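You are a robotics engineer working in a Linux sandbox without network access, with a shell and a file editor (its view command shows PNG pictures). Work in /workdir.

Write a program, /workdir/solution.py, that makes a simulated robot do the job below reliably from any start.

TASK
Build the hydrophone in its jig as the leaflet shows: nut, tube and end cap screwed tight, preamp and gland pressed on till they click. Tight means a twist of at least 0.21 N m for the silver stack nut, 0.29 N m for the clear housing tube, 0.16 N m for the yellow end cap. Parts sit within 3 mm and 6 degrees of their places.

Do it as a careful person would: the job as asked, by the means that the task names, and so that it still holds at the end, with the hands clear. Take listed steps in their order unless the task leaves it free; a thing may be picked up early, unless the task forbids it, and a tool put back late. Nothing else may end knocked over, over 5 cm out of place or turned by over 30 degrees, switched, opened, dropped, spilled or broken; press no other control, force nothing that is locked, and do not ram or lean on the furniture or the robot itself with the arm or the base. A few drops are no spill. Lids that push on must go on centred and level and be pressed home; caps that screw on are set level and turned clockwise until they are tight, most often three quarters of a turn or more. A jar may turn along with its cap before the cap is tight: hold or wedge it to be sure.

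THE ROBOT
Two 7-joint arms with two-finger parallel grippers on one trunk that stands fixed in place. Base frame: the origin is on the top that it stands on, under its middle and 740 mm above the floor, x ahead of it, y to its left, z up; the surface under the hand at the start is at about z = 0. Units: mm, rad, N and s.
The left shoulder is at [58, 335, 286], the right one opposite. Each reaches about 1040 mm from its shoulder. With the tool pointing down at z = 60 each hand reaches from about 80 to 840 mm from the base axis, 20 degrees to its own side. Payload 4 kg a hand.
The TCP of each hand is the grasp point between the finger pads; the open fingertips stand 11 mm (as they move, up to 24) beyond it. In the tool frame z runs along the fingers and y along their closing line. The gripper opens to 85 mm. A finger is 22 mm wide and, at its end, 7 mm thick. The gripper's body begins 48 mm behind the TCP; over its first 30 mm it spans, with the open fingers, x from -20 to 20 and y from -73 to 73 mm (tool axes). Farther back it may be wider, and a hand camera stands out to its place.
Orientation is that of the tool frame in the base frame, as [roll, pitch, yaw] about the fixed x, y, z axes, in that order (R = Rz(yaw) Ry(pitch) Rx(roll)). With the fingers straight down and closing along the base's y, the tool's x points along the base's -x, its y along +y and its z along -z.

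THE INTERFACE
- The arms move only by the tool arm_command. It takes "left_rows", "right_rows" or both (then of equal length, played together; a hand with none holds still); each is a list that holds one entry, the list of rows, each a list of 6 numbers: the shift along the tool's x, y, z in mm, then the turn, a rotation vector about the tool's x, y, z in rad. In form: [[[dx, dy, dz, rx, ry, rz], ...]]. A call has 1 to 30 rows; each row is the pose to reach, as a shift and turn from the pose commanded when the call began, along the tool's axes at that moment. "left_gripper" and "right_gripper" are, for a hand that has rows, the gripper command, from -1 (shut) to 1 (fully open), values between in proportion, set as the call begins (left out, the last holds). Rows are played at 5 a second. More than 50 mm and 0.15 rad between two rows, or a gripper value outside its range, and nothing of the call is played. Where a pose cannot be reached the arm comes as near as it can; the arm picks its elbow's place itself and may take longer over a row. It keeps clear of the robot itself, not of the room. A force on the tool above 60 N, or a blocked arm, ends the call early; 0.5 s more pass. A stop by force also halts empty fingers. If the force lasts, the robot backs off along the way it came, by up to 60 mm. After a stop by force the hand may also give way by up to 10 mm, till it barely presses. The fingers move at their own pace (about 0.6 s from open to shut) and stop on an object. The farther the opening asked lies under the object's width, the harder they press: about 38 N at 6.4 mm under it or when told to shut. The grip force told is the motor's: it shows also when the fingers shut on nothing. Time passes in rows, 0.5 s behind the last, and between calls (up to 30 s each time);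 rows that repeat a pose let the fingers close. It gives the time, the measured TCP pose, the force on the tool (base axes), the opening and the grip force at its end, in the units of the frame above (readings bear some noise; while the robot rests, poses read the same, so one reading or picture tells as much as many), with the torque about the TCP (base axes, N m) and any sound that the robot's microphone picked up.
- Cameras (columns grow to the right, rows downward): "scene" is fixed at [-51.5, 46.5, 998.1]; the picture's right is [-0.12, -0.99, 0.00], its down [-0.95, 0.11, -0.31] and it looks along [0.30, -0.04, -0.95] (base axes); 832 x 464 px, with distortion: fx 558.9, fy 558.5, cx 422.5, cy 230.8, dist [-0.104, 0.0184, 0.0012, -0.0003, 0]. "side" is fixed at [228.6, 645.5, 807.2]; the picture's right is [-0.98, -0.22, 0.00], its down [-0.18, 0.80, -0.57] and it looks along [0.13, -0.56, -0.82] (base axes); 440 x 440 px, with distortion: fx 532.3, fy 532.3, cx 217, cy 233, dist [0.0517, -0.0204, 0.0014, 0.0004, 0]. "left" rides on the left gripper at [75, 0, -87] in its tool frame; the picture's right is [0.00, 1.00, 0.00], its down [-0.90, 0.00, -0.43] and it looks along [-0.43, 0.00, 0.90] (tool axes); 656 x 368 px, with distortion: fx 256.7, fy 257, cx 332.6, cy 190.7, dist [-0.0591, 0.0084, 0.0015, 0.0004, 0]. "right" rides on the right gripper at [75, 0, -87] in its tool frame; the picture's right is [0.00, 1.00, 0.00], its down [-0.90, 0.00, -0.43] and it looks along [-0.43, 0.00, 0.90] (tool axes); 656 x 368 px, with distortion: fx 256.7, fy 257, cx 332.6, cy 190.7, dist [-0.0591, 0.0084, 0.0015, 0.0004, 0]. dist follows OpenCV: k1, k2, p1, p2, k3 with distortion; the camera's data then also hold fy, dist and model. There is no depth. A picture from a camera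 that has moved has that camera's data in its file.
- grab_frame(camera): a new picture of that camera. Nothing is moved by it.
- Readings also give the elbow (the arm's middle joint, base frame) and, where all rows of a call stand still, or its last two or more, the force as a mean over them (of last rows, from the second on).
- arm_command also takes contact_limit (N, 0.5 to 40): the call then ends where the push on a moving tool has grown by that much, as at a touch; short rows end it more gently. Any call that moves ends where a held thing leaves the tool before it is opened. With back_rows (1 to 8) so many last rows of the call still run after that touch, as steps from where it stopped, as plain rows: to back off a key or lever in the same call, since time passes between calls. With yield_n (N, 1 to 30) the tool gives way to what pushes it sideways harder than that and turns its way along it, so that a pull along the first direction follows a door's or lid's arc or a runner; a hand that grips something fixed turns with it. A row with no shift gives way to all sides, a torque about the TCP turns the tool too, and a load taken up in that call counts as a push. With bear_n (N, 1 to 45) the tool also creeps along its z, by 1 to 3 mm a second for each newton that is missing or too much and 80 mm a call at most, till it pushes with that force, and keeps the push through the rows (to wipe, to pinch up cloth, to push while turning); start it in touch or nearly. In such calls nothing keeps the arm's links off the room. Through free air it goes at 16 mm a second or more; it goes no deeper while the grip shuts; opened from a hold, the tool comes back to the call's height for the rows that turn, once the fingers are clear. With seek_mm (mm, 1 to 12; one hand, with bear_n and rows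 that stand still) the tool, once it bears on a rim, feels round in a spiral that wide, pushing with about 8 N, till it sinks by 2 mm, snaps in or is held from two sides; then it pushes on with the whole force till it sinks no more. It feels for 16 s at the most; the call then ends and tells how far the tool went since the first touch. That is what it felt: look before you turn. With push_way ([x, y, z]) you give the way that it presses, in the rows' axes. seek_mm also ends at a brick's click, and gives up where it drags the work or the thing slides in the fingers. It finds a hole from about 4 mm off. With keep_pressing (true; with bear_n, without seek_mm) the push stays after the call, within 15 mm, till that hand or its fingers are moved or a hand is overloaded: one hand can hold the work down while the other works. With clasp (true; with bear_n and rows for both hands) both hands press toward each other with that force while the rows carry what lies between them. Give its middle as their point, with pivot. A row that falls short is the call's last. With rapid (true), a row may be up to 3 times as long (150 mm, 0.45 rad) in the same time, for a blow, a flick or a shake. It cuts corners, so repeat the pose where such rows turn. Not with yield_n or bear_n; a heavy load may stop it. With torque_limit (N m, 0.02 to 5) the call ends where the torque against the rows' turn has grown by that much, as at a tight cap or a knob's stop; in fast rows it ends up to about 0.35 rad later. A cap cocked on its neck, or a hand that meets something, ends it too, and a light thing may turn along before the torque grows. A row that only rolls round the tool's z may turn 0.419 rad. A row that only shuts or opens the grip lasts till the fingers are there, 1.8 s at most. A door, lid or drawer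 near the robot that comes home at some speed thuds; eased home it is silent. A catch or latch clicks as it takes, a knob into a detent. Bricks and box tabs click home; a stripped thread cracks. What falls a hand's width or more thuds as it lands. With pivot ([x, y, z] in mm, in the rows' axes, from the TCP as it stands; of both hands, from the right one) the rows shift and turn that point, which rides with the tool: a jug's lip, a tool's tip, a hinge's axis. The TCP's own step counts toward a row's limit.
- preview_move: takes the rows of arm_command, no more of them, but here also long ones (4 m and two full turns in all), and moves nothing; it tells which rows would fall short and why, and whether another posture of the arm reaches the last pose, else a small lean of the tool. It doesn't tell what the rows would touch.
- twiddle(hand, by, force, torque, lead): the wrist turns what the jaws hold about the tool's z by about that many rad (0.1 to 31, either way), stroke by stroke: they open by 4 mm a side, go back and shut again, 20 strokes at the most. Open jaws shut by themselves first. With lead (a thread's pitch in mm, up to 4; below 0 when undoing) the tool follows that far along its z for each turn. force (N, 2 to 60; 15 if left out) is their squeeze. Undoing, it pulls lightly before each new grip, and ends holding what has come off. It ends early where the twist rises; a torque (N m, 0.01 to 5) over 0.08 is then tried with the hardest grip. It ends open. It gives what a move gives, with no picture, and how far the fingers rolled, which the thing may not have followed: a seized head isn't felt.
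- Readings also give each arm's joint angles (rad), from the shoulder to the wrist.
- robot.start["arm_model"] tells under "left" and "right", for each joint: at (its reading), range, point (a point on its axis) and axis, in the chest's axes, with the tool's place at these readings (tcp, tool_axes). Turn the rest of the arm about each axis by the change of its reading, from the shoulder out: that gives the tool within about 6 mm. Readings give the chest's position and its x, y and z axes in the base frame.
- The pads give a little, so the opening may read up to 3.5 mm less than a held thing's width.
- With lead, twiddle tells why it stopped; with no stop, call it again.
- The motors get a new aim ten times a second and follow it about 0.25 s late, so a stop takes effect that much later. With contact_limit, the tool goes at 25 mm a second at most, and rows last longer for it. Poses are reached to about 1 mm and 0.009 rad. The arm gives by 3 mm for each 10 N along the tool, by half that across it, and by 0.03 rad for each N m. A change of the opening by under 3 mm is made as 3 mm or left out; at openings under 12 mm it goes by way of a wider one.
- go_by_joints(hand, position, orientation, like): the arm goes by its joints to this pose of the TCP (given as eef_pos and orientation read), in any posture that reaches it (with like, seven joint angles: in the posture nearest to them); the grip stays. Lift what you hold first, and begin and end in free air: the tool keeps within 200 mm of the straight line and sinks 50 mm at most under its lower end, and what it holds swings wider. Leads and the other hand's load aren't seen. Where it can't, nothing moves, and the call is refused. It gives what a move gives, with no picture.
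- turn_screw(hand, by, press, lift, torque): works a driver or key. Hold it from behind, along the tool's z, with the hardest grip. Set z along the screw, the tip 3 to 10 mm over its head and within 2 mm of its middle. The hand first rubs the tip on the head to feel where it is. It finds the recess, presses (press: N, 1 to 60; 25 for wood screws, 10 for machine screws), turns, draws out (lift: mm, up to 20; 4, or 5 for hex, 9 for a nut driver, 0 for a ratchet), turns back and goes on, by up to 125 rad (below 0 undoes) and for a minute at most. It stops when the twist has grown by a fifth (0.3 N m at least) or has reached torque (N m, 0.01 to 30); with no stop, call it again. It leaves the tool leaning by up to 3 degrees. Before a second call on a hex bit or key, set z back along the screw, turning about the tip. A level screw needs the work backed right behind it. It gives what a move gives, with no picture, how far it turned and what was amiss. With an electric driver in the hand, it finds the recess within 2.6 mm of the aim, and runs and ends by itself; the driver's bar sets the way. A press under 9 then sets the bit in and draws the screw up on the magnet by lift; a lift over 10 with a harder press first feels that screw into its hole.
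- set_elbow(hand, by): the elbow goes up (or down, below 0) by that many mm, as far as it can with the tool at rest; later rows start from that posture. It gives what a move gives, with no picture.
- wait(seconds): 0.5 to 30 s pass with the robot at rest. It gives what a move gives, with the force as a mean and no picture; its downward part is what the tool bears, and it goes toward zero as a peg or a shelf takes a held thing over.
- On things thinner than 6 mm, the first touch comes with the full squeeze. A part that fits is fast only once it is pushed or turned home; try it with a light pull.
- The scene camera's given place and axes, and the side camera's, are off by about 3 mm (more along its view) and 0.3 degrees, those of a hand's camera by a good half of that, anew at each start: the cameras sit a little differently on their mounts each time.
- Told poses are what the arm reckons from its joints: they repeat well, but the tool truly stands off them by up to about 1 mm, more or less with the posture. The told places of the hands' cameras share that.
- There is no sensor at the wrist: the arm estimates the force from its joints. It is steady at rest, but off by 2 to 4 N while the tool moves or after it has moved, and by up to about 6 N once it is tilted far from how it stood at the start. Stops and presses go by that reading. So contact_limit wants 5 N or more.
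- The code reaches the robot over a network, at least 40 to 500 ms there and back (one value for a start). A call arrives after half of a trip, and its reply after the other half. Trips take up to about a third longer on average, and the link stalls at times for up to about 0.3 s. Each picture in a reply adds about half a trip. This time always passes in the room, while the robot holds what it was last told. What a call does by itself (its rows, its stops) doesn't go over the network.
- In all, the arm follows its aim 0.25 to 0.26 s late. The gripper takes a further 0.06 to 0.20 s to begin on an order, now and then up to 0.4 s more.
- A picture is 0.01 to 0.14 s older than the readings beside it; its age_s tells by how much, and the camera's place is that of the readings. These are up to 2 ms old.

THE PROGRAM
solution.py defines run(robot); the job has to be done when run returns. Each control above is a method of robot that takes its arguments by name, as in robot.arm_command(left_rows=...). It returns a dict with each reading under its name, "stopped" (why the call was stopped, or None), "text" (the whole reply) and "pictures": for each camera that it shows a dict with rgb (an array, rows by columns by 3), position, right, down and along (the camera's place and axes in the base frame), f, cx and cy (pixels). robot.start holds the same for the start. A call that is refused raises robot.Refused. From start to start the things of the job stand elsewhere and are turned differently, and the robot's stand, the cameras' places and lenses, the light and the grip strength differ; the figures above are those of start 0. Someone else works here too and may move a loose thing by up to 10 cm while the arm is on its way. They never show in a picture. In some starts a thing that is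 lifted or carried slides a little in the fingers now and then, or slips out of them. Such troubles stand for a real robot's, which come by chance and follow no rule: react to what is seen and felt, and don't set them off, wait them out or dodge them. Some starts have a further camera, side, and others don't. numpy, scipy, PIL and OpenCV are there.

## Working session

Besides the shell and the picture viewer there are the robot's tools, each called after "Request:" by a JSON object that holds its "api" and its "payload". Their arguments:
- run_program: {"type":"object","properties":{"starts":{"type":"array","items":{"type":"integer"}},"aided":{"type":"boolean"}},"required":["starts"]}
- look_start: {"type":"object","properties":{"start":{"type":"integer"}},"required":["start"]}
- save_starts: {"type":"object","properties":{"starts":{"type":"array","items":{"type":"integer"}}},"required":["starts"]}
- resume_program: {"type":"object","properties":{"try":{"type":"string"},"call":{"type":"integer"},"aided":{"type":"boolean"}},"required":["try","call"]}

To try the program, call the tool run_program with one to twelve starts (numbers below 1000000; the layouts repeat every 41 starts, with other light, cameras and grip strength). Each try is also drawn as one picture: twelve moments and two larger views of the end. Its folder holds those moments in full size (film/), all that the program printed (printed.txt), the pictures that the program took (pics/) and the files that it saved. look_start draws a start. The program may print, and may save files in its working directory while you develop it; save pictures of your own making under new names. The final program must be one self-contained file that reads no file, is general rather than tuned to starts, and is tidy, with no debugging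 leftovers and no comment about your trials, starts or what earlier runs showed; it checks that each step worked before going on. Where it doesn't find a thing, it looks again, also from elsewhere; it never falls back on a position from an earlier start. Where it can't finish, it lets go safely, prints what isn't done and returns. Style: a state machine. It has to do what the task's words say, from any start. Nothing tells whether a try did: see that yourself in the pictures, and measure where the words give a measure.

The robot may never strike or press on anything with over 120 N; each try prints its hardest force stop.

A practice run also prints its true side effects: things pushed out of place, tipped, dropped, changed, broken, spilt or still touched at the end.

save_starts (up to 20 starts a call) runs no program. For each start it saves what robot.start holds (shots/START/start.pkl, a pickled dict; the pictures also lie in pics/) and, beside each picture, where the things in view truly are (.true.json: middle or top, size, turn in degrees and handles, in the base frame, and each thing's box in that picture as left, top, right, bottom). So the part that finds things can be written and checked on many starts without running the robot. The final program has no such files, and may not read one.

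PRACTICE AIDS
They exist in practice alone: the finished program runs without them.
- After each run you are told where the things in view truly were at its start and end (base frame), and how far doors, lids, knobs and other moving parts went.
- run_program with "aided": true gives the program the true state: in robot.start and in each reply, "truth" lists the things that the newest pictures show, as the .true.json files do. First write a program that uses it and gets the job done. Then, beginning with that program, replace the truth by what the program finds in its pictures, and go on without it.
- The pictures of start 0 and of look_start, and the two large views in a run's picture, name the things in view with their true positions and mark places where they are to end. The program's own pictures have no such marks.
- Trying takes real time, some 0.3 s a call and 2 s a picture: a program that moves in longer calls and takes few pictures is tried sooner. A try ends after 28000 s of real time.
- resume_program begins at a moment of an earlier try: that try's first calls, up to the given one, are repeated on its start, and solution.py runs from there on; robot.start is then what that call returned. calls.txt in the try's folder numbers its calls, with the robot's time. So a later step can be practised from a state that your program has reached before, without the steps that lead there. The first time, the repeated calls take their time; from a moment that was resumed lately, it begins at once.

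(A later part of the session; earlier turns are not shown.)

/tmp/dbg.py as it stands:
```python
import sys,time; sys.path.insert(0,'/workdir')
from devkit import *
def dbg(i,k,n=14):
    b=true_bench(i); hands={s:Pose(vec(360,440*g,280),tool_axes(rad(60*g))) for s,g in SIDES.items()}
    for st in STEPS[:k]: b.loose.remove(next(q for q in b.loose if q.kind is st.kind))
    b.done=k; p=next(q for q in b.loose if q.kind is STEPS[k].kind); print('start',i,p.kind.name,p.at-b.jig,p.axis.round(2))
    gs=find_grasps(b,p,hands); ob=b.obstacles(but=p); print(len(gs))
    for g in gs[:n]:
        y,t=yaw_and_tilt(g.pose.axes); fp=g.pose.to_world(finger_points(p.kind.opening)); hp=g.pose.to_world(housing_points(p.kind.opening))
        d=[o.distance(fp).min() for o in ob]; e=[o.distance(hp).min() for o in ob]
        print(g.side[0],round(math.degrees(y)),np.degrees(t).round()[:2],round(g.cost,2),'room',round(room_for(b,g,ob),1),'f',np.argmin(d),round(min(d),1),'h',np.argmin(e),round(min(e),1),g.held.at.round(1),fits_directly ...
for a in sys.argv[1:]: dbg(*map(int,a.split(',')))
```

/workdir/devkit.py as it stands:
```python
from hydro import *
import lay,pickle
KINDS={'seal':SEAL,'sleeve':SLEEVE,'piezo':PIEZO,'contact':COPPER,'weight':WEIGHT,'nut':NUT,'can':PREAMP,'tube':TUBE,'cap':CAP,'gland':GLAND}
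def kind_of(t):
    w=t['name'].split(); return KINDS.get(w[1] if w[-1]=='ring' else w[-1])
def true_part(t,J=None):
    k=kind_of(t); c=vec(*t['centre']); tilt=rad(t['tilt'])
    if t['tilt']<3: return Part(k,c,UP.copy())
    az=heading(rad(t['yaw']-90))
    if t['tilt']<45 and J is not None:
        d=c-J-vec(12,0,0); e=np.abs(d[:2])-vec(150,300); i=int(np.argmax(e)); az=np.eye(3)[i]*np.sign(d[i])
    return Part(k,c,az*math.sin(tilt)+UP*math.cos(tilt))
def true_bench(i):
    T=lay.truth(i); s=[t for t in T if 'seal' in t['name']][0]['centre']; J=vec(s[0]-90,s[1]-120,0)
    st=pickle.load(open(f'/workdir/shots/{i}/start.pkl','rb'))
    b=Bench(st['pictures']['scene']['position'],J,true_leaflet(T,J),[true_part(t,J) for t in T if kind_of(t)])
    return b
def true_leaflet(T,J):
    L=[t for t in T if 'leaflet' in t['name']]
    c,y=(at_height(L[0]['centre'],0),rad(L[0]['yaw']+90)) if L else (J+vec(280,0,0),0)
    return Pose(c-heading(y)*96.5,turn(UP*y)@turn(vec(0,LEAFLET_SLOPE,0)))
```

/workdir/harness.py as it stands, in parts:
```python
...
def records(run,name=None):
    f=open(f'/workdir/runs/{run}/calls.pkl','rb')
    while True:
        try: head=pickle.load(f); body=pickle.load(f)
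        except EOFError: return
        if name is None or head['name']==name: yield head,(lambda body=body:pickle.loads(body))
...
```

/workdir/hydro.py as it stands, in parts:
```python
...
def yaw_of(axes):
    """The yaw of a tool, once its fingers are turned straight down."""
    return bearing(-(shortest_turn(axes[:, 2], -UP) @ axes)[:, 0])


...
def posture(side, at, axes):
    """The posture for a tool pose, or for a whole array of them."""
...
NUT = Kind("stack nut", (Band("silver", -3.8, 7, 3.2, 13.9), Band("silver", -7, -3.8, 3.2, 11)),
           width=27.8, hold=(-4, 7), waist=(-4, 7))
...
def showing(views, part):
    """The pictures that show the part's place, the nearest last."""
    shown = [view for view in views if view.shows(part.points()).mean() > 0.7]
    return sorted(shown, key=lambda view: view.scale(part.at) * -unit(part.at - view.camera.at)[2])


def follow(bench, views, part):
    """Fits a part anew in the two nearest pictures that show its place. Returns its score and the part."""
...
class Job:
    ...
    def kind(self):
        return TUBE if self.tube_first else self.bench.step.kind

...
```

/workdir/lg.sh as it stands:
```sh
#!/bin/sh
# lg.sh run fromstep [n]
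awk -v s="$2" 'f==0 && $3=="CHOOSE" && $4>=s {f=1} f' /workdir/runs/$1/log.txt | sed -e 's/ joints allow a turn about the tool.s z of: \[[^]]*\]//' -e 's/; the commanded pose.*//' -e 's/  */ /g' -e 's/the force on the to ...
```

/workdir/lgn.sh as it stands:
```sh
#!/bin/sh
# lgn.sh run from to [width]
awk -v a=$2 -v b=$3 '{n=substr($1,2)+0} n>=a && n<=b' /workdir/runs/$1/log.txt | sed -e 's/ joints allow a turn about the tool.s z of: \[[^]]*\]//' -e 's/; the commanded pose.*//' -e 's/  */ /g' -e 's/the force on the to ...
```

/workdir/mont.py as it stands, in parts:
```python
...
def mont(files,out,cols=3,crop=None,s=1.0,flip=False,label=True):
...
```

```bash
cd /workdir; head -20 runs/031_start47/log.txt | cut -c1-200; echo; grep -n -B12 -A12 "left the tool" runs/031_start43/log.txt | head -50 | cut -c1-260; echo; grep -c . runs/031_start52/log.txt; grep -E "CHOOSE|TROUBLE|SEARCH" runs/031_start52/log.txt | cut -c1-120 | head -40
```

```text
[0 0] SURVEY 0 l cpu 1
[17 41]       set_elbow {'by': 80.93965156608397} p [356.0, -3.9, 174.9] F [0.4, -0.1, 0.2] Mz -0.15 w 85.1 q7 0.6 | 
[24 50] TROUBLE too little of the board is seen to check the camera
[24 50] RECOVER 0 l cpu 4
[24 50] SURVEY 0 l cpu 4
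[41 78]       set_elbow {'by': 77.11962570696858} p [356.7, -3.9, 174.9] F [0.4, -1.3, -1.7] Mz 0.02 w 85.1 q7 0.572 | 
[48 86] TROUBLE too little of the board is seen to check the camera
[48 86] RECOVER 0 l cpu 8
[48 86] SURVEY 0 l cpu 8
[65 114]       set_elbow {'by': 97.03310214074509} p [356.3, -3.5, 174.4] F [0.3, -0.8, -0.4] Mz 0.14 w 85.1 q7 0.574 | 
[72 123] TROUBLE too little of the board is seen to check the camera
[72 123] RECOVER 0 l cpu 10
[72 123] SURVEY 0 l cpu 10
[89 150]       set_elbow {'by': 80.11826434741806} p [355.7, -4.1, 174.7] F [2.0, -0.8, -0.9] Mz -0.01 w 85.1 q7 0.611 | 
[96 159] TROUBLE too little of the board is seen to check the camera
[96 159] RECOVER 0 l cpu 13
[96 159] SURVEY 0 l cpu 13
[113 186]       set_elbow {'by': 77.09630878432836} p [356.3, -3.8, 175.2] F [1.3, -0.9, 0.6] Mz 0.05 w 85.1 q7 0.581 | 
[120 195] TROUBLE too little of the board is seen to check the camera
[120 195] RECOVER 0 l cpu 16

74-[215 359] PICK 5 r cpu 47
75-[219 362]     find_again shift [ 0.2 -0.  -0. ] true [285.0, -95.0, 20.0] tilt 0 err [-0.2 -0.1 -0.6] sc 0.71
76-[223 370] FIT 5 r cpu 47
77-[226 373]     find_held change [ 0.   0.2 -0. ] 0.1deg true [354.0, 11.0, 138.0] tilt 1 err [-0.2  0.4 -0.2] sc 0.51
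78-[226 373]     find_rod [354.9   9.4  -0. ] change [ 0.3 -0.1 -0. ]
79-[231 386] CHECK 5 r cpu 47
80-[234 389]     find_on_work contact ring [354.6   9.8  57.5] ax [-0.01  0.01  1.  ] true [355.0, 10.0, 58.0] tilt 0 err [-0.4 -0.2 -0.5] sc 0.37
81-[234 389] CHOOSE 6 r cpu 47
82-[234 389] LOOK 6 r cpu 47
83-[242 397]     take_stock piezo 0.54; piezo ring [358.9 250.6  21.1] ax [0. 0. 1.] true [360.0, 250.0, 21.0] tilt 0 err [-1.1  0.6  0.1] 0.54
84-[242 397] PICK 6 l cpu 48
85-[246 400]     find_again shift [ 0.   0.1 -0. ] true [360.0, 250.0, 21.0] tilt 0 err [-1.1  0.7  0.1] sc 0.62
86:[250 408]       arm_command {} p [358.4, 250.6, 101.2] F [-0.8, -0.6, 0.8] Mz -0.08 w 5.8 q7 -2.222 | left joints allow a turn about the tool's z of: [6.283, -2.618] stopped in row 6 (left hand): the held thing left the tool; the commanded pose is now the m
87:[250 408] TROUBLE stopped in row 6 (left hand): the held thing left the tool; the commanded pose is now the measured one
88-[250 408] RECOVER 6 l cpu 48
89-[252 410] SEARCH 6 l cpu 48
90-[259 416] LOOK 6 l cpu 50
91-[262 422]       set_elbow {'by': 100.78992930260898} p [392.3, 182.4, 124.6] F [-1.8, 3.0, -1.3] Mz 0.13 w 85.0 q7 -0.363 | 
92-[266 424]     take_stock housi 0.53; piezo 0.48; piezo ring [358.3 250.3  21. ] ax [0. 0. 1.] true [359.0, 250.0, 21.0] tilt 0 err [-0.7  0.3  0. ] 0.43
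93-[266 424] PICK 6 l cpu 51
94-[270 427]     find_again shift [ 0.1  0.2 -0. ] true [359.0, 250.0, 21.0] tilt 0 err [-0.6  0.5  0. ] sc 0.64
95-[274 435] FIT 6 l cpu 51
96-[277 439]     find_held change [-0.2 -0.  -0. ] 0.2deg true [355.0, 9.0, 139.0] tilt 1 err [-0.8  1.4 -0.6] sc 0.39
97-[277 439]     find_rod [355.   11.2  -0. ] change [ 0.3  0.  -0. ]
98-[280 450]       arm_command {} p [353.9, 11.0, 84.2] F [-0.2, -0.3, 3.0] Mz 0.09 w 32.8 q7 -0.852 | left joints allow a turn about the tool's z of: [4.712, -3.491] stopped in row 11 (left hand): the force on the tool changed by as much as was asked; the com
99-[282 453] CHECK 6 l cpu 51

884
[47 95] CHOOSE 0 r cpu 34
[47 95] SEARCH 0 r cpu 34
[87 181] TROUBLE the right hand fell short of its aim
[87 181] CHOOSE 0 l cpu 43
[95 188] CHOOSE 0 l cpu 46
[121 231] CHOOSE 1 l cpu 49
[146 268] CHOOSE 2 l cpu 52
[645 788] CHOOSE 3 l cpu 158
[673 827] CHOOSE 4 r cpu 160
[2252 3215] CHOOSE 5 r cpu 510
[2279 3254] CHOOSE 6 r cpu 513
[2330 3360] TROUBLE the right hand fell short of its aim
[2330 3360] CHOOSE 6 r cpu 521
[2350 3400] TROUBLE the right hand fell short of its aim
[2350 3400] CHOOSE 6 r cpu 524
[2463 3627] TROUBLE the right hand fell short of its aim
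[2463 3627] CHOOSE 6 r cpu 541
[2470 3636] TROUBLE the piezo ring is not where it was seen
[2470 3636] CHOOSE 6 r cpu 542
[2495 3675] CHOOSE 7 r cpu 546
[2520 3707] CHOOSE 8 r cpu 548
[2548 3750] CHOOSE 9 l cpu 551
[2596 3822] CHOOSE 10 r cpu 555
[2643 4120] CHOOSE 11 l cpu 558
[2673 4161] CHOOSE 12 r cpu 561
[2710 4318] CHOOSE 13 l cpu 566
[2746 4477] CHOOSE 14 r cpu 568
[2776 4520] CHOOSE 15 l cpu 570
```

```bash
cd /workdir; ./lgn.sh 031_start52 40 95 200; ./lgn.sh 031_start52 146 230 230;  ./lgn.sh 031_start52 673 740 230; ./lgn.sh 031_start52 2300 2470 200 | tail -22
```

```text
[43 91] set_elbow {'by': 80.8235469248823} p [305.6, 59.1, 175.0] F [-2.2, -1.1, -2.5] Mz -0.07 w 85.1 q7 2.145 | 
[47 95] take_stock conta 0.74; end c 0.73; conta 0.71; seal 0.69; sleev 0.67; conta 0.62; cable 0.54; piezo 0.52; piezo 0.50; piezo 0.48; tail 0.46; stack 0.40; pream 0.34; piezo 0.31
[47 95] CHOOSE 0 r cpu 34
[47 95] SEARCH 0 r cpu 34
[57 124] LOOK 0 l cpu 38
[65 136] take_stock housing tube [444.7 -48. 36.5] ax [ 0.13 0.99 -0.02] true [443.0, -48.0, 36.0] tilt 91 err [ 1.7 -0. 0.5] 0.67; conta 0.56; cable 0.28
[65 136] PICK 0 r cpu 40
[69 139] find_again shift [-0.4 0. 0. ] true [443.0, -48.0, 36.0] tilt 91 err [1.2 0. 0.5] sc 0.51
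[73 148] STAGE 0 r cpu 40
[79 164] find_held change [-0.4 0. -0.2] 0.2deg true [385.0, 400.0, 137.0] tilt 0 err [ 0.4 -1. -0.7] sc 0.68
[85 175] LOOK 0 r cpu 43
[87 181] TROUBLE the right hand fell short of its aim
[87 181] RECOVER 0 l cpu 43
[87 181] CHOOSE 0 l cpu 43
[87 181] LOOK 0 l cpu 43
[95 188] take_stock piezo 0.46; housing tube [385.2 400.1 56.5] ax [0. 0. 1.] true [385.0, 400.0, 56.0] tilt 0 err [0.2 0.1 0.5] 0.34
[95 188] CHOOSE 0 l cpu 46
[95 188] LOOK 0 l cpu 46
[146 268] find_on_work sleeve [304.9 59.5 56.6] ax [0.01 0.01 1. ] true [306.0, 60.0, 57.0] tilt 0 err [-1.1 -0.5 -0.4] sc 0.53
[146 268] CHOOSE 2 l cpu 52
[146 268] LOOK 2 l cpu 52
[152 272] take_stock piezo 0.50; piezo 0.48; piezo 0.45
[152 272] LOOK 2 l cpu 53
[158 277] take_stock piezo 0.50; piezo 0.50; housi 0.48; piezo 0.47
[158 277] LOOK 2 l cpu 54
[164 284] take_stock piezo 0.53; piezo 0.51; piezo 0.47
[164 284] LOOK 2 l cpu 55
[170 289] take_stock piezo 0.50; piezo 0.49; piezo 0.49; housi 0.48
[170 289] LOOK 2 l cpu 56
[176 296] take_stock piezo 0.52; piezo 0.50; piezo 0.47
[176 296] LOOK 2 l cpu 57
[182 301] take_stock piezo 0.49; piezo 0.49; housi 0.49; piezo 0.48
[182 301] LOOK 2 l cpu 59
[188 308] take_stock piezo 0.53; piezo 0.51; piezo 0.47
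[188 308] LOOK 2 l cpu 60
[194 313] take_stock piezo 0.52; piezo 0.50; piezo 0.49; housi 0.49
[194 313] LOOK 2 l cpu 61
[200 320] take_stock piezo 0.52; piezo 0.48; piezo 0.48
[200 320] LOOK 2 l cpu 62
[206 325] take_stock piezo 0.51; piezo 0.50; housi 0.50; piezo 0.49
[206 325] LOOK 2 l cpu 63
[212 332] take_stock piezo 0.52; piezo 0.48; piezo 0.47
[212 332] LOOK 2 l cpu 64
[218 337] take_stock housi 0.52; piezo 0.51; piezo 0.50; piezo 0.49
[218 337] LOOK 2 l cpu 65
[224 344] take_stock piezo 0.51; piezo 0.50; piezo 0.47
[224 344] LOOK 2 l cpu 67
[230 349] take_stock piezo 0.51; piezo 0.50; piezo 0.48; housi 0.48
[230 349] LOOK 2 l cpu 68
[673 827] find_on_work contact ring [305.4 59.8 44.3] ax [-0. 0. 1.] true [305.0, 59.0, 45.0] tilt 0 err [ 0.4 0.8 -0.7] sc 0.33
[673 827] CHOOSE 4 r cpu 160
[673 827] LOOK 4 r cpu 160
[681 836] take_stock piezo 0.50; piezo 0.48
[681 836] LOOK 4 l cpu 161
[689 846] take_stock piezo 0.49; piezo 0.49
[689 846] LOOK 4 r cpu 163
[694 858] set_elbow {'by': 48.14568749407306} p [214.2, 322.0, 105.8] F [2.2, -1.4, -2.8] Mz -0.1 w 84.8 q7 1.166 | 
[700 867] take_stock piezo 0.61; piezo 0.59
[700 867] LOOK 4 r cpu 165
[706 874] take_stock piezo 0.49; piezo 0.45
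[706 874] LOOK 4 r cpu 166
[714 888] take_stock piezo 0.59; piezo 0.59
[714 888] LOOK 4 r cpu 167
[720 894] take_stock piezo 0.50; piezo 0.44
[720 894] LOOK 4 r cpu 169
[728 911] take_stock piezo 0.61; piezo 0.58
[728 911] LOOK 4 r cpu 171
[734 917] take_stock piezo 0.50; piezo 0.46
[734 917] LOOK 4 r cpu 172
[2422 3540] LOOK 6 l cpu 535
[2428 3556] set_elbow {'by': 65.99055847973881} p [252.4, 224.3, 123.7] F [-0.9, -1.5, -3.9] Mz -0.14 w 85.1 q7 1.435 | 
[2432 3559] take_stock piezo 0.48
[2432 3559] LOOK 6 r cpu 537
[2440 3576] take_stock piezo 0.51
[2440 3576] LOOK 6 l cpu 538
[2446 3593] set_elbow {'by': 55.03770058347368} p [251.4, 225.0, 124.4] F [0.3, -1.4, -4.4] Mz -0.17 w 85.1 q7 1.452 | 
[2450 3596] take_stock piezo 0.49
[2450 3596] LOOK 6 r cpu 539
[2458 3615] set_elbow {'by': 88.94701015817031} p [243.7, 189.7, 123.7] F [0.9, -0.2, -0.3] Mz 0.05 w 85.1 q7 -0.466 | 
[2459 3615] take_stock piezo 0.50
[2459 3615] LOOK 6 l cpu 541
[2463 3627] TROUBLE the right hand fell short of its aim
[2463 3627] RECOVER 6 r cpu 541
[2463 3627] CHOOSE 6 r cpu 541
[2463 3627] LOOK 6 r cpu 541
[2466 3633] set_elbow {'by': 135.47944033240367} p [4.9, 181.4, 143.9] F [0.5, 0.3, -5.8] Mz -0.05 w 85.1 q7 1.967 | 
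[2470 3636] take_stock 
[2470 3636] TROUBLE the piezo ring is not where it was seen
[2470 3636] RECOVER 6 r cpu 542
[2470 3636] CHOOSE 6 r cpu 542
[2470 3636] LOOK 6 r cpu 542
```

```bash
cd /workdir; ./lg.sh 031_start43 10 40 200; ls runs/031_start47/ runs/031_start47/pics | head -30
```

```text
[363 564] CHOOSE 10 r cpu 58
[363 564] LOOK 10 r cpu 58
[371 573] take_stock housi 0.44
[371 573] TROUBLE the stack nut is not where it was seen
[371 573] RECOVER 10 l cpu 60
[371 573] CHOOSE 10 l cpu 60
[371 573] SEARCH 10 l cpu 60
[385 595] LOOK 10 l cpu 63
[391 605] take_stock housi 0.44
[391 605] TROUBLE the stack nut is not where it was seen
[391 605] RECOVER 10 l cpu 67
[391 605] CHOOSE 10 l cpu 67
[391 605] SEARCH 10 l cpu 67
[391 605] LOOK 10 l cpu 67
[399 630] take_stock housi 0.44
[399 630] TROUBLE the stack nut is not where it was seen
[399 630] RECOVER 10 l cpu 69
[399 630] CHOOSE 10 l cpu 69
[399 630] SEARCH 10 l cpu 69
[399 630] LOOK 10 l cpu 69
[405 640] take_stock housi 0.46; stack nut [373.1 312.3 19. ] ax [-0.01 -0.9 0.44] true [147.0, -221.0, 7.0] tilt 0 err [226.1 533.3 12. ] 0.26
[405 640] LOOK 10 l cpu 71
[412 654] set_elbow {'by': 51.87820867284029} p [332.5, 378.5, 121.6] F [-0.3, 0.1, 1.8] Mz -0.16 w 85.0 q7 1.946 | 
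[413 654] take_stock housi 0.54
[413 654] TROUBLE the stack nut is not where it was seen
[413 654] RECOVER 10 l cpu 72
[413 654] CHOOSE 10 l cpu 72
[413 654] SEARCH 10 l cpu 72
[444 694] LOOK 10 r cpu 78
[452 703] take_stock housi 0.46; stack 0.32
[452 703] LOOK 10 l cpu 80
[463 730] set_elbow {'by': 51.836062291836356} p [359.6, 254.0, 127.7] F [0.8, 0.8, 0.3] Mz -0.02 w 85.3 q7 1.333 | 
[464 730] take_stock housi 0.50
[464 730] TROUBLE the stack nut is not where it was seen
[464 730] RECOVER 10 r cpu 82
[464 730] CHOOSE 10 r cpu 82
[464 730] SEARCH 10 r cpu 82
[484 756] LOOK 10 l cpu 86
[490 767] take_stock housi 0.49
[490 767] TROUBLE the stack nut is not where it was seen
runs/031_start47/:
calls.pkl
calls.txt
film
film.png
log.txt
pics
printed.txt
solution.py
states.pkl

runs/031_start47/pics:
000_left.json
000_left.png
000_right.json
000_right.png
000_scene.json
000_scene.png
000_side.json
000_side.png
005_scene.json
005_scene.png
006_scene.json
006_scene.png
007_scene.json
007_scene.png
010_left.json
010_left.png
014_left.json
014_left.png
```

```bash
cd /workdir; cat t/dbg.py; cat t/show.py | head -30; sed -n 1,26p runs/031_start47/calls.txt | cut -c1-150; cat mont.py
```

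```text
from harness import *; from rig import *
for spec in os.environ['W'].split():
    run,n=spec.split(':'); run=run if '_' in run else os.environ.get('R','027')+'_start'+run
    for head,load in records(run,'take_stock'):
        if head['n']!=int(n) or load() is None: continue
        b,views,around,radius,K=load()
        T=[true_part(t,b.jig) for t in head['truth'] if kind_of(t) is K]; print(spec,K.name,'truth',[(q.at,q.axis.round(1)) for q in T],'known',[(p.at.round(),p.axis.round(1)) for p in b.loose if p.kind is K])
        for v in views:
            print('  seeds',[s[:2].round() for s in seeds(b,v,K,around,radius)])
            for s,p in spot(b,v,K,around,radius): print('   spot',p.at.round(),p.axis.round(2),f'{s:.2f}',breakdown(v,p),'| follow %.2f'%follow(b,views,p)[0])
from harness import *; from rig import *
ims=[]
for spec in os.environ['W'].split():
    run,n=spec.split(':'); 
    for head,load in records(run):
        if head['n']!=int(n) or head['name']!='take_stock' or load() is None: continue
        b,views,*rest=load(); sc=take_stock(b,views,*rest)
        for v in views:
            im=shade(v)
            for p,s in sc.items():
                for q in v.outline(shape_of(p.kind),p.pose)[1]:
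                    if np.abs(q).max()<3000: cv2.circle(im,tuple(q.round().astype(int)),0,(255,0,255),-1)
                cv2.putText(im,f'{p.kind.name[:5]} {s:.2f}',tuple(v.project(p.at).astype(int)+(10,0)),0,.4,(255,0,255),1)
            for t in head['truth']:
                if len(rest)>2 and kind_of(t) is rest[2]:
                    p=true_part(t,b.jig); cv2.circle(im,tuple(v.project(p.at).astype(int)),int(25+p.kind.half*v.scale(p.at)),(0,255,255),1)
                    if v.shows(p.at[None])[0]: print(spec,t['centre'],t['tilt'],f'{match(v,shape_of(p.kind),p.pose)[0]:.2f}',breakdown(v,p))
            ims.append(im)
mont(ims,'v/a.png',int(os.environ.get('C',3)),s=float(os.environ.get('Z',1)))
1 11.9 s go_by_joints
2 23.6 s go_by_joints
3 23.8 s grab_frame
4 24.2 s grab_frame
5 24.9 s grab_frame
6 25.4 s preview_move
7 28.9 s arm_command
8 29.0 s grab_frame
9 29.4 s preview_move
10 30.5 s arm_command
11 30.8 s grab_frame
12 31.2 s preview_move
13 34.7 s arm_command
14 34.9 s grab_frame
15 35.3 s preview_move
16 38.8 s arm_command
17 41.3 s set_elbow
18 41.5 s grab_frame
19 41.9 s preview_move
20 45.4 s arm_command
21 45.5 s grab_frame
22 45.9 s preview_move
23 49.6 s arm_command
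24 50.0 s grab_frame
25 59.1 s go_by_joints
26 60.3 s go_by_joints
import cv2,numpy as np,sys
def mont(files,out,cols=3,crop=None,s=1.0,flip=False,label=True):
    ims=[]
    for f in files:
        im=cv2.imread(f) if isinstance(f,str) else f
        if crop: im=im[crop[1]:crop[3],crop[0]:crop[2]]
        if flip: im=im[::-1,::-1]
        im=np.ascontiguousarray(cv2.resize(im,None,fx=s,fy=s,interpolation=cv2.INTER_CUBIC if s>1 else cv2.INTER_AREA))
        if label and isinstance(f,str): cv2.putText(im,f.split('/')[-1][:-4],(3,14),0,0.5,(255,0,255),1)
        ims.append(im)
    H=max(i.shape[0] for i in ims); W=max(i.shape[1] for i in ims)
    ims=[cv2.copyMakeBorder(i,0,H-i.shape[0],0,W-i.shape[1],0) for i in ims]
    while len(ims)%cols: ims.append(np.zeros_like(ims[0]))
    cv2.imwrite(out,np.vstack([np.hstack(ims[i:i+cols]) for i in range(0,len(ims),cols)]))
```

```bash
cd /workdir; export OMP_NUM_THREADS=1; cat > t/c47.py <<'E'
from harness import *; from rig import *
import json,glob
fs=sorted(glob.glob('runs/031_start47/pics/*_left.png'))[1:7]; print(fs)
mont(fs,'v/b.png',3,s=.6)
E
python - < t/c47.py; W="031_start52:152 031_start52:681 031_start43:371" C=2 Z=.7 python - < t/show.py
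```

```text
['runs/031_start47/pics/010_left.png', 'runs/031_start47/pics/014_left.png', 'runs/031_start47/pics/017_left.png', 'runs/031_start47/pics/022_left.png', 'runs/031_start47/pics/026_left.png', 'runs/031_start47/pics/029_left.png']
031_start52:152 [310.0, 230.0, 21.0] 0 0.41 edge 0.68 clear 1.00 cream 0.60 (h-140 d0.05 l251)
031_start52:152 [310.0, 300.0, 21.0] 0 0.46 edge 0.66 clear 1.00 cream 0.70 (h130 d0.04 l258)
031_start52:152 [235.0, 230.0, 21.0] 0 0.44 edge 0.65 clear 1.00 cream 0.68 (h121 d0.05 l263)
031_start52:152 [235.0, 300.0, 21.0] 0 0.46 edge 0.67 clear 1.00 cream 0.68 (h110 d0.08 l273)
031_start52:152 [310.0, 230.0, 21.0] 0 0.40 edge 0.67 clear 1.00 cream 0.60 (h-162 d0.04 l237)
031_start52:152 [310.0, 300.0, 21.0] 0 0.31 edge 0.55 clear 0.78 cream 0.45 (h100 d0.03 l242)
031_start52:152 [235.0, 230.0, 21.0] 0 0.37 edge 0.62 clear 1.00 cream 0.60 (h-155 d0.04 l236)
031_start52:152 [235.0, 300.0, 21.0] 0 0.31 edge 0.56 clear 0.76 cream 0.42 (h110 d0.05 l254)
031_start52:681 [310.0, 230.0, 21.0] 0 0.42 edge 0.70 clear 1.00 cream 0.60 (h-104 d0.06 l226)
031_start52:681 [235.0, 230.0, 21.0] 0 0.50 edge 0.70 clear 1.00 cream 0.72 (h-109 d0.07 l228)
031_start52:681 [235.0, 300.0, 21.0] 0 0.43 edge 0.60 clear 0.79 cream 0.68 (h-135 d0.03 l238)
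031_start52:681 [310.0, 230.0, 21.0] 0 0.42 edge 0.70 clear 1.00 cream 0.60 (h-166 d0.04 l236)
031_start52:681 [235.0, 230.0, 21.0] 0 0.41 edge 0.69 clear 1.00 cream 0.60 (h-155 d0.04 l237)
031_start52:681 [235.0, 300.0, 21.0] 0 0.38 edge 0.67 clear 0.80 cream 0.42 (h109 d0.05 l252)
```

View /workdir/v/a.png

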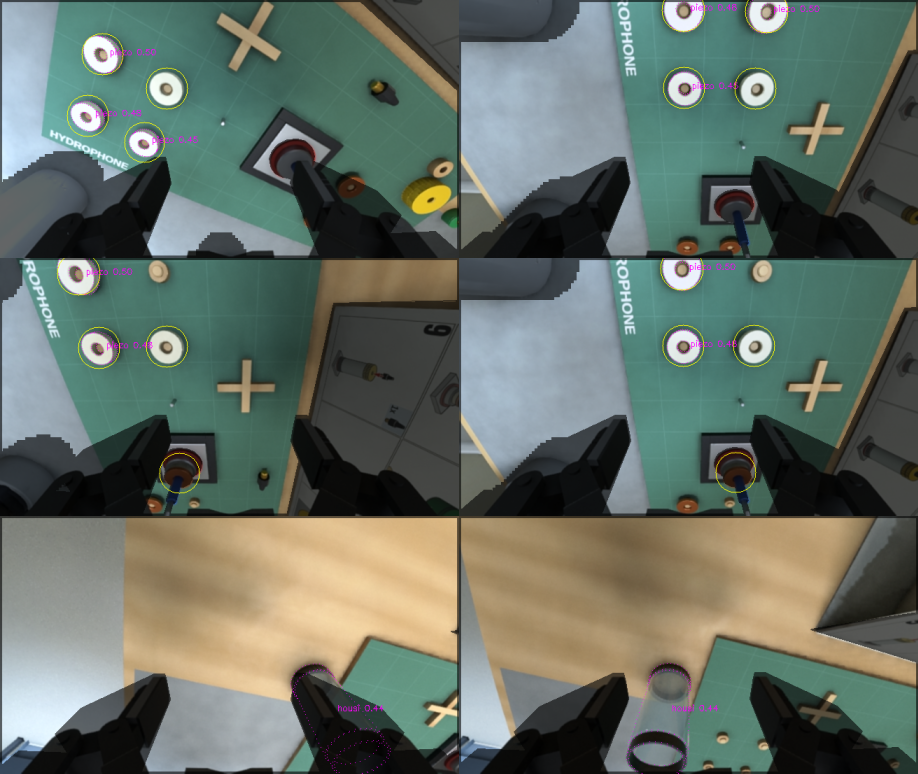

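View /workdir/v/b.png

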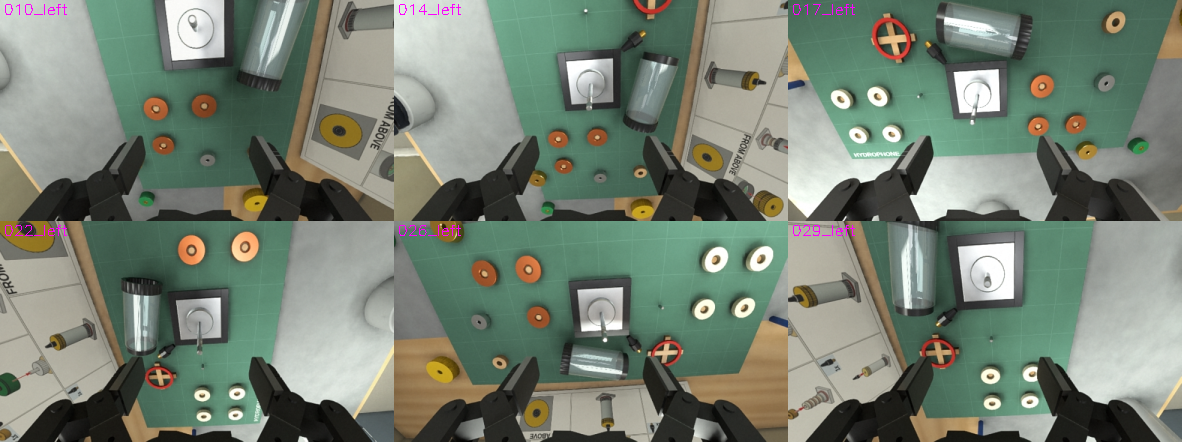

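```bash
cd /workdir; export OMP_NUM_THREADS=1; cat > t/x.py <<'E'
from harness import *; from rig import *
for head,load in records('031_start52','take_stock'):
    if head['n'] not in(152,158) : continue
    b,views,around,radius,K=load(); print(around.round()); print([(p.kind.name[:5],p.at.round().tolist(),round(math.degrees(p.tilt))) for p in b.loose if p.at[1]>100])
    for p in b.loose:
        if p.kind is K: print(p.at.round(),len(showing(views,p)),follow(b,views,p)[0])
f=open('runs/031_start43/states.pkl','rb')
last=None
while True:
    try: st=pickle.load(f)
    except EOFError: break
    n=[p.at.round().tolist() for p in st['bench']['loose'] if p.kind is NUT]; l=[(round(s,2),p.at.round().tolist()) for s,p in st['job']['leads']]
    if (n,l)!=last: print(st['n'],st['state'],n,l)
    last=n,l
import json
def pic(f):
    d=json.load(open(f[:-4]+'.json')); d['rgb']=cv2.imread(f)[...,::-1].copy(); return d
d=pic('runs/031_start47/pics/005_scene.png'); print({k:v for k,v in d.items() if k!='rgb'})
f=open('runs/031_start47/states.pkl','rb'); pickle.load(f); st=pickle.load(f); print(st['bench']['jig'],st['eyes'])
E
python - < t/x.py; head -8 runs/031_start43/log.txt | cut -c1-250
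```

```text
[310. 230.  21.]
[('piezo', [-88.0, 181.0, 12.0], 31), ('piezo', [310.0, 299.0, 21.0], 0), ('housi', [385.0, 400.0, 57.0], 0), ('piezo', [310.0, 230.0, 21.0], 0), ('piezo', [235.0, 230.0, 21.0], 0)]
[-88. 181.  12.] 0 0.0
[310. 299.  21.] 1 0.50147605
[310. 230.  21.] 2 0.43287513
[235. 230.  21.] 2 0.4527212
[310. 300.  21.]
[('piezo', [-88.0, 181.0, 12.0], 31), ('housi', [385.0, 400.0, 57.0], 0), ('piezo', [310.0, 300.0, 21.0], 0), ('piezo', [235.0, 300.0, 21.0], 0), ('piezo', [235.0, 230.0, 21.0], 0)]
[-88. 181.  12.] 0 0.0
[310. 300.  21.] 2 0.46834207
[235. 300.  21.] 2 0.5007962
[235. 230.  21.] 2 0.49634868
0 SURVEY [] []
45 CHOOSE [[527.0, 418.0, 14.0]] []
259 LOOK [[527.0, 418.0, 14.0]] [(np.float64(0.31), [620.0, -627.0, 10.0]), (np.float64(0.38), [547.0, -629.0, 10.0]), (np.float64(0.38), [578.0, -627.0, 10.0])]
266 PICK [[527.0, 418.0, 14.0]] []
371 RECOVER [] []
385 LOOK [[489.0, 321.0, 14.0]] [(np.float64(0.26), [418.0, 305.0, 18.0]), (np.float64(0.28), [384.0, 351.0, 14.0]), (np.float64(0.32), [389.0, 305.0, 18.0])]
391 RECOVER [] [(np.float64(0.26), [418.0, 305.0, 18.0]), (np.float64(0.28), [384.0, 351.0, 14.0]), (np.float64(0.32), [389.0, 305.0, 18.0])]
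391 LOOK [[389.0, 305.0, 18.0]] [(np.float64(0.26), [418.0, 305.0, 18.0]), (np.float64(0.28), [384.0, 351.0, 14.0])]
399 RECOVER [] [(np.float64(0.26), [418.0, 305.0, 18.0]), (np.float64(0.28), [384.0, 351.0, 14.0])]
399 LOOK [[384.0, 351.0, 14.0]] [(np.float64(0.26), [418.0, 305.0, 18.0])]
405 LOOK [[373.0, 312.0, 19.0]] []
413 RECOVER [] []
444 LOOK [[438.0, 315.0, 11.0]] [(np.float64(0.38), [409.0, 399.0, 14.0]), (np.float64(0.39), [408.0, 405.0, 14.0]), (np.float64(0.4), [471.0, 381.0, 14.0])]
452 LOOK [[378.0, 320.0, 19.0]] []
464 RECOVER [] []
484 LOOK [[322.0, 311.0, 18.0]] [(np.float64(0.37), [464.0, 375.0, 14.0]), (np.float64(0.41), [476.0, 307.0, 18.0]), (np.float64(0.49), [256.0, 311.0, 18.0])]
490 RECOVER [] [(np.float64(0.37), [464.0, 375.0, 14.0]), (np.float64(0.41), [476.0, 307.0, 18.0]), (np.float64(0.49), [256.0, 311.0, 18.0])]
490 LOOK [[256.0, 311.0, 18.0]] [(np.float64(0.37), [464.0, 375.0, 14.0]), (np.float64(0.41), [476.0, 307.0, 18.0])]
497 RECOVER [] [(np.float64(0.37), [464.0, 375.0, 14.0]), (np.float64(0.41), [476.0, 307.0, 18.0])]
497 LOOK [[476.0, 307.0, 18.0]] [(np.float64(0.37), [464.0, 375.0, 14.0])]
505 RECOVER [] [(np.float64(0.37), [464.0, 375.0, 14.0])]
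505 LOOK [[464.0, 375.0, 14.0]] []
514 RECOVER [] []
{'position': [-202.4, -223.6, 1352.2], 'right': [0.334, -0.9426, 0.0], 'down': [-0.8732, -0.3094, -0.3766], 'along': [0.355, 0.1258, -0.9264], 'f': 573.0, 'cx': 422.5, 'cy': 230.8, 'fy': 572.6, 'dist': [-0.104, 0.0184, 0.0012, -0.0003, 0], 'model': 'radial', 'age_s': 0.027}
[355.00488809   9.77899241   0.        ] {'mounts': {'left': array([ 1.75398784,  0.55489041, -2.35947734, -0.0045609 ,  0.00087847,  0.0002197 ])}, 'whites': {'scene': array([0.97121711, 1.        , 1.00940444]), 'left': array([0.97323575, 1.        , 1.0264499 ])}, 'fixed': ['scene', 'side']}
[0 0] SURVEY 0 l cpu 1
[17 40]       set_elbow {'by': 99.42651850648235} p [352.2, 8.2, 174.8] F [0.6, 0.0, 1.9] Mz -0.11 w 85.3 q7 0.567 | 
[24 48]     take_stock 
[24 48]     take_stock end c 0.74; tail  0.68; seal  0.63; sleev 0.56; conta 0.55; conta 0.52; pream 0.52; cable 0.52; piezo 0.50; piezo 0.50; piezo 0.49; piezo 0.49; conta 0.46; housi 0.41; stack 0.38
[38 83]       set_elbow {'by': 79.51875620970861} p [353.9, 11.4, 176.0] F [-0.3, 0.9, 0.3] Mz 0.03 w 85.3 q7 0.579 | 
[45 91]     take_stock end c 0.74; seal  0.68; tail  0.67; cable 0.62; sleev 0.59; conta 0.55; conta 0.54; pream 0.53; piezo 0.52; piezo 0.51; piezo 0.51; piezo 0.50; conta 0.46; housi 0.40; stack 0.33
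[45 91] CHOOSE 0 r cpu 26
[45 91] LOOK 0 r cpu 26
```

```bash
cd /workdir; export OMP_NUM_THREADS=1; cat rig.py | head -50; python - <<'E'
import json,glob,pickle
for i in range(20):
    d=pickle.load(open(f'shots/{i}/start.pkl','rb')); print(i,d['pictures']['scene']['position'],'side' in d['pictures'],end=' | ')
print()
for r in sorted(glob.glob('runs/031_start*')): print(r[-2:],json.load(open(r+'/pics/000_scene.json'))['position'],end=' | ')
from mont import mont
mont(['runs/031_start47/pics/007_scene.png','runs/031_start43/pics/007_scene.png','runs/031_start52/pics/007_scene.png','runs/031_start47/pics/000_side.png'],'v/a.png',2,s=.75)
E
```

```text
from vis import *
import time,types
class FakeArm(Arm):
    def __init__(s,side,rd): s.side,s.readings=side,rd
def rig(run):
    d=shots(run); S=d['shots']; rd={}; cur=[None]
    robot=types.SimpleNamespace(start={'pictures':{'scene':0}},grab_frame=lambda camera:{'pictures':{camera:cur[0]['pic']}})
    b=Bench(vec(*S[0]['pic']['position'])); E=Eyes(robot,{s:FakeArm(s,rd) for s in SIDES},b)
    def grab(s): cur[0]=s; rd.update(s['rd']); return E.grab(s['cam'])
    grab(S[0]); E.find_bench(); b.jig=MOUNTS[run,'left'][1]
    for side in SIDES: E.mounts[side]=MOUNTS[run,side][0]
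    ov=grab(S[0]); E.mounts['scene'],_=calibrate([ov],b.jig,.3); b.leaflet=find_leaflet(ov,b.jig)
    grab(S[4]); grab([s for s in S if s['tag']=='cal1'][-1])
    return d,b,E,grab
def shade(v):
    return np.ascontiguousarray((np.clip(v.picture.rgb,0,255)*(0.4+0.6*v.clear[...,None])).astype(np.uint8)[:,:,::-1])
def breakdown(v,p):
    sh=shape_of(p.kind); _,px,n=v.outline(sh,p.pose); c=v.sample(v.clear,px)
    g=v.picture.grain(1); gg=g[np.clip(px[:,1].round().astype(int),0,g.shape[0]-1),np.clip(px[:,0].round().astype(int),0,g.shape[1]-1)]
    out=f'edge {(gg*(n@[1,-1j])**2*c).real.sum()/max(c.sum(),1):.2f} clear {c.mean():.2f}'
    pts,paints=sh.faces(p.pose.to_local(v.camera.at))
    for a in set(paints):
        q=v.project(p.pose.to_world(pts[paints==a])); L=v.picture.paint(a)
        out+=f' {a} {v.sample(L,q).mean():.2f} (h{np.median(v.sample(v.picture.colours()[0],q)):.0f} d{np.median(v.sample(v.picture.colours()[1],q)):.2f} l{np.median(v.sample(v.picture.colours()[2],q)):.0f})'
    return out
def crop(v,p,size=220):
    h=int(shape_of(p.kind).size*v.scale(p.at)*0.7)+6
    return cv2.resize(draw(v,[(shape_of(p.kind),p.pose)],p.at,s=max(2,round(size/2/h)),half=h),(size,size))
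0 [-51.5  46.5 998.1] True | 1 [-66.1  10.5 948.6] True | 2 [-27.   73.  972.1] True | 3 [ -42.4   -5.1 1028.3] True | 4 [ -4.6 121.7 993.1] True | 5 [  -8.9 -168.3 1017.2] True | 6 [ -93.4   69.9 1034.2] True | 7 [  -2.7   69.3 1039. ] True | 8 [ 111.6 -126.7 1053.7] True | 9 [  50.1  -54.7 1039.5] True | 10 [  -8.8   45.4 1002.3] True | 11 [ 41.4 -83.6 994.5] True | 12 [  31.2 -248.6 1028.4] True | 13 [123.3 -76.5 993.7] True | 14 [ -6.1  68.8 988.2] True | 15 [ 128.9  124.  1001.5] True | 16 [  86.4  -64.4 1012.9] True | 17 [  58.3 -238.7 1034.7] True | 18 [ 49.1 135.  984.4] True | 19 [ -58.2  138.3 1012.6] True | 
42 [-48.0, -82.0, 946.0] | 43 [-19.3, 170.0, 1336.3] | 44 [-13.0, -53.5, 1039.8] | 46 [-18.6, -12.3, 1026.6] | 47 [-202.4, -223.6, 1352.2] | 49 [-61.3, -183.6, 1004.5] | 50 [39.6, 50.4, 1037.2] | 51 [-104.9, -9.4, 799.9] | 52 [180.7, 86.7, 1018.5] | 53 [35.6, 183.9, 990.1] | 
```

View /workdir/v/a.png

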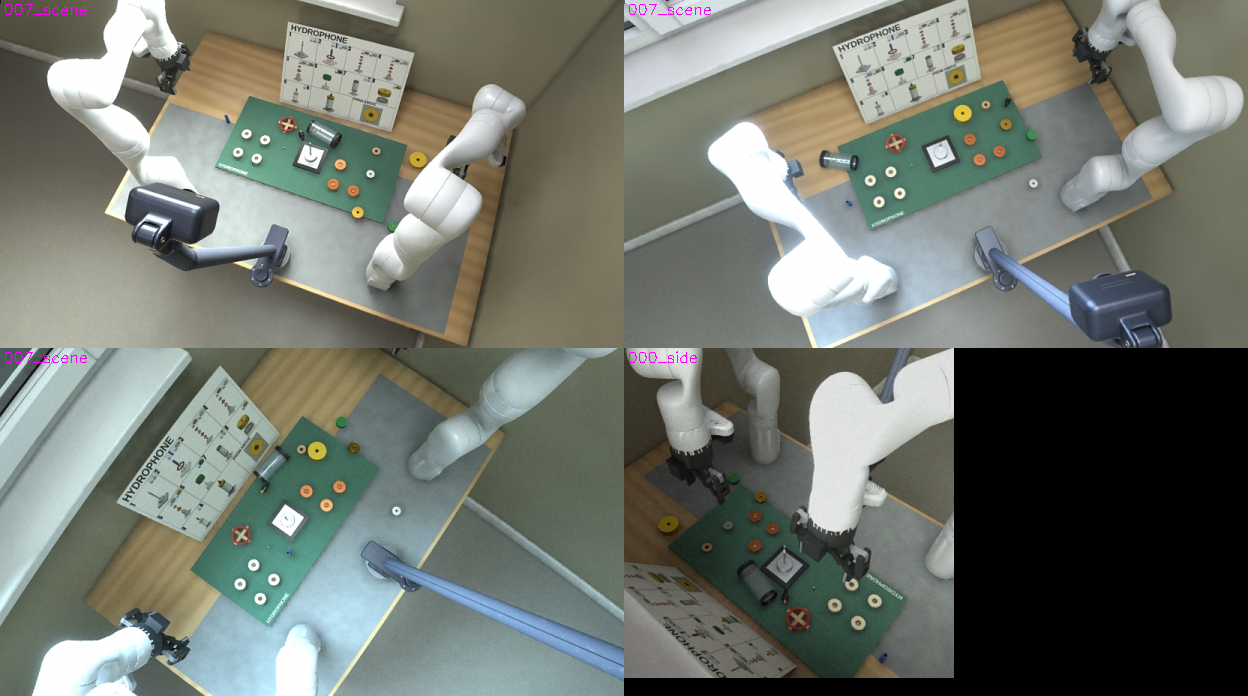

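```bash
cd /workdir; export OMP_NUM_THREADS=1; sed -n 84,88p runs/031_start52/calls.txt | cut -c1-200; grep -n -B6 -A4 "fell short" runs/031_start51/log.txt | cut -c1-220; grep -h "preview:" runs/031*/log.txt | cut -c1-170 | head; grep -c set_elbow runs/031*/log.txt | tr '\n' ' '; cat > t/x.py <<'E'
from harness import *
for run,ns in (('031_start52',(85,87,2330,2350,2463)),('031_start51',None)):
  f=open(f'runs/{run}/states.pkl','rb'); prev=None
  while True:
    try: st=pickle.load(f)
    except EOFError: break
    if st['state']=='RECOVER':
        for s in (prev,st): print(run,s['n'],s['state'],s['side'],{k:(v[0].at.round().tolist(),round(math.degrees(yaw_of(v[0].axes))),v[0].axes[:,2].round(2).tolist(),round(float(posture(k,v[0].at,v[0].axes).slack),2)) for k,v in s['arms'].items()})
    prev=st
E
python - < t/x.py
```

```text
84 174.1 s arm_command
85 174.9 s arm_command
86 175.1 s preview_move
87 181.0 s arm_command
88 181.2 s preview_move
173-[467 1148]       twiddle {'by': 8} p [355.4, -39.3, 126.9] F [3.3, -2.2, 0.9] Mz -0.22 w 66.5 q7 0.773 | head pan, tilt: [-0.169, 1.201] fingers rolled: 2.496 strokes: 4 stopped: the twist at the wrist rose to the to
174-[469 1161]       twiddle {'by': 8} p [354.5, -40.9, 127.3] F [3.6, -2.1, 0.8] Mz -0.25 w 65.2 q7 0.855 | head pan, tilt: [-0.169, 1.201] fingers rolled: 0.035 strokes: 2 stopped: the twist at the wrist rose to the to
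175-[471 1164] CHECK 12 l cpu 82
176-[474 1167]     find_on_work housing tube [355.1 -40.2  80.1] ax [-0.01  0.    1.  ] true [355.0, -40.0, 80.0] tilt 0 err [ 0.1 -0.2  0.1] sc 0.46
177-[474 1167] CHOOSE 13 l cpu 82
178-[474 1167] LOOK 13 l cpu 82
179:[476 1175] TROUBLE the left hand fell short of its aim
180-[476 1175] RECOVER 13 r cpu 82
181-[476 1175] CHOOSE 13 r cpu 82
182-[476 1175] LOOK 13 r cpu 82
183-[484 1182]     take_stock end cap [ 420.3 -361.4   15.3] ax [-0.   -0.19  0.98] true [421.0, -361.0, 15.0] tilt 11 err [-0.7 -0.4  0.3] 0.68
[576 1615]       preview: right hand would fall short: row 7, 8, 9, 10, 11, 12, 13 (row 7: joint 1 at its end (1 is at the shoulder); short by 14.0 mm and 0.175 rad; anot
[577 1615]       preview: right hand would fall short: row 8, 9, 10, 11, 12, 13, 14 (row 8: joint 1 at its end (1 is at the shoulder); short by 12.0 mm and 0.279 rad; ano
[580 1621]       preview: right hand would fall short: row 4, 5, 6, 7, 8, 9 (row 4: joint 1, 7 at its end (1 is at the shoulder); short by 19.0 mm and 0.175 rad; another 
[593 1652]       preview: right hand would fall short: row 15 (row 15: joint 1 at its end (1 is at the shoulder); short by 3.0 mm and 0.035 rad; another posture of the ar
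[594 1652]       preview: right hand would fall short: row 11 (row 11: joint 1 at its end (1 is at the shoulder); short by 3.0 mm and 0.052 rad; another posture of the ar
[529 1208]       preview: left hand would fall short: row 6 (row 6: the arm would meet the robot's body; short by 8.0 mm and 0.017 rad; another posture of the arm reaches
[530 1208]       preview: left hand would fall short: row 13 (row 13: the arm would meet the robot's body; short by 5.0 mm and 0.017 rad; another posture of the arm reach
[531 1208]       preview: left hand would fall short: row 6, 7, 8 (row 6: the arm would meet the robot's body; short by 9.0 mm and 0.017 rad; another posture of the arm r
runs/031_start42/log.txt:4 runs/031_start43/log.txt:9 runs/031_start44/log.txt:9 runs/031_start46/log.txt:4 runs/031_start47/log.txt:9 runs/031_start49/log.txt:21 runs/031_start50/log.txt:6 runs/031_start51/log.txt:4 runs/031_start52/log.txt:24 runs/031_start53/log.txt:7 031_start52 85 LOOK right {'left': ([350.0, 420.0, 290.0], -90, [0.0, -0.0, -1.0], 0.76), 'right': ([388.0, 392.0, 146.0], -75, [-0.26, 0.95, -0.19], 0.2)}
031_start52 87 RECOVER left {'left': ([350.0, 420.0, 290.0], -90, [0.0, -0.0, -1.0], 0.76), 'right': ([366.0, -291.0, 269.0], 124, [-0.1, 0.28, -0.96], 0.71)}
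031_start52 2326 LOOK left {'left': ([244.0, 190.0, 124.0], 150, [0.0, 0.0, -1.0], 0.37), 'right': ([350.0, -420.0, 289.0], 90, [0.0, 0.0, -1.0], 0.76)}
031_start52 2330 RECOVER right {'left': ([350.0, 420.0, 290.0], -90, [0.0, 0.0, -1.0], 0.76), 'right': ([358.0, 96.0, 290.0], -60, [-0.04, -0.05, -1.0], 0.47)}
031_start52 2346 LOOK left {'left': ([244.0, 189.0, 124.0], 150, [-0.0, 0.0, -1.0], 0.37), 'right': ([350.0, -420.0, 290.0], 90, [0.0, -0.0, -1.0], 0.76)}
031_start52 2350 RECOVER right {'left': ([350.0, 420.0, 290.0], -90, [0.0, -0.0, -1.0], 0.76), 'right': ([357.0, 97.0, 291.0], -60, [-0.04, -0.05, -1.0], 0.47)}
031_start52 2459 LOOK left {'left': ([244.0, 190.0, 124.0], 150, [0.0, 0.0, -1.0], 0.37), 'right': ([350.0, -420.0, 290.0], 90, [0.01, 0.0, -1.0], 0.76)}
031_start52 2463 RECOVER right {'left': ([350.0, 420.0, 290.0], -90, [-0.0, 0.0, -1.0], 0.76), 'right': ([357.0, 97.0, 290.0], -60, [-0.04, -0.05, -1.0], 0.47)}
031_start52 2463 LOOK right {'left': ([350.0, 420.0, 290.0], -90, [-0.0, 0.0, -1.0], 0.76), 'right': ([357.0, 97.0, 290.0], -60, [-0.04, -0.05, -1.0], 0.47)}
031_start52 2470 RECOVER right {'left': ([350.0, 420.0, 290.0], -90, [-0.0, 0.0, -1.0], 0.76), 'right': ([9.0, 118.0, 147.0], 15, [-0.33, -0.09, -0.94], 0.24)}
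031_start51 474 LOOK left {'left': ([331.0, -92.0, 149.0], 65, [-0.0, 0.0, -1.0], 0.7), 'right': ([350.0, -420.0, 290.0], 90, [0.0, 0.0, -1.0], 0.76)}
031_start51 476 RECOVER right {'left': ([376.0, 378.0, 289.0], -114, [-0.02, -0.0, -1.0], 0.74), 'right': ([350.0, -420.0, 290.0], 90, [0.0, 0.0, -1.0], 0.76)}
```

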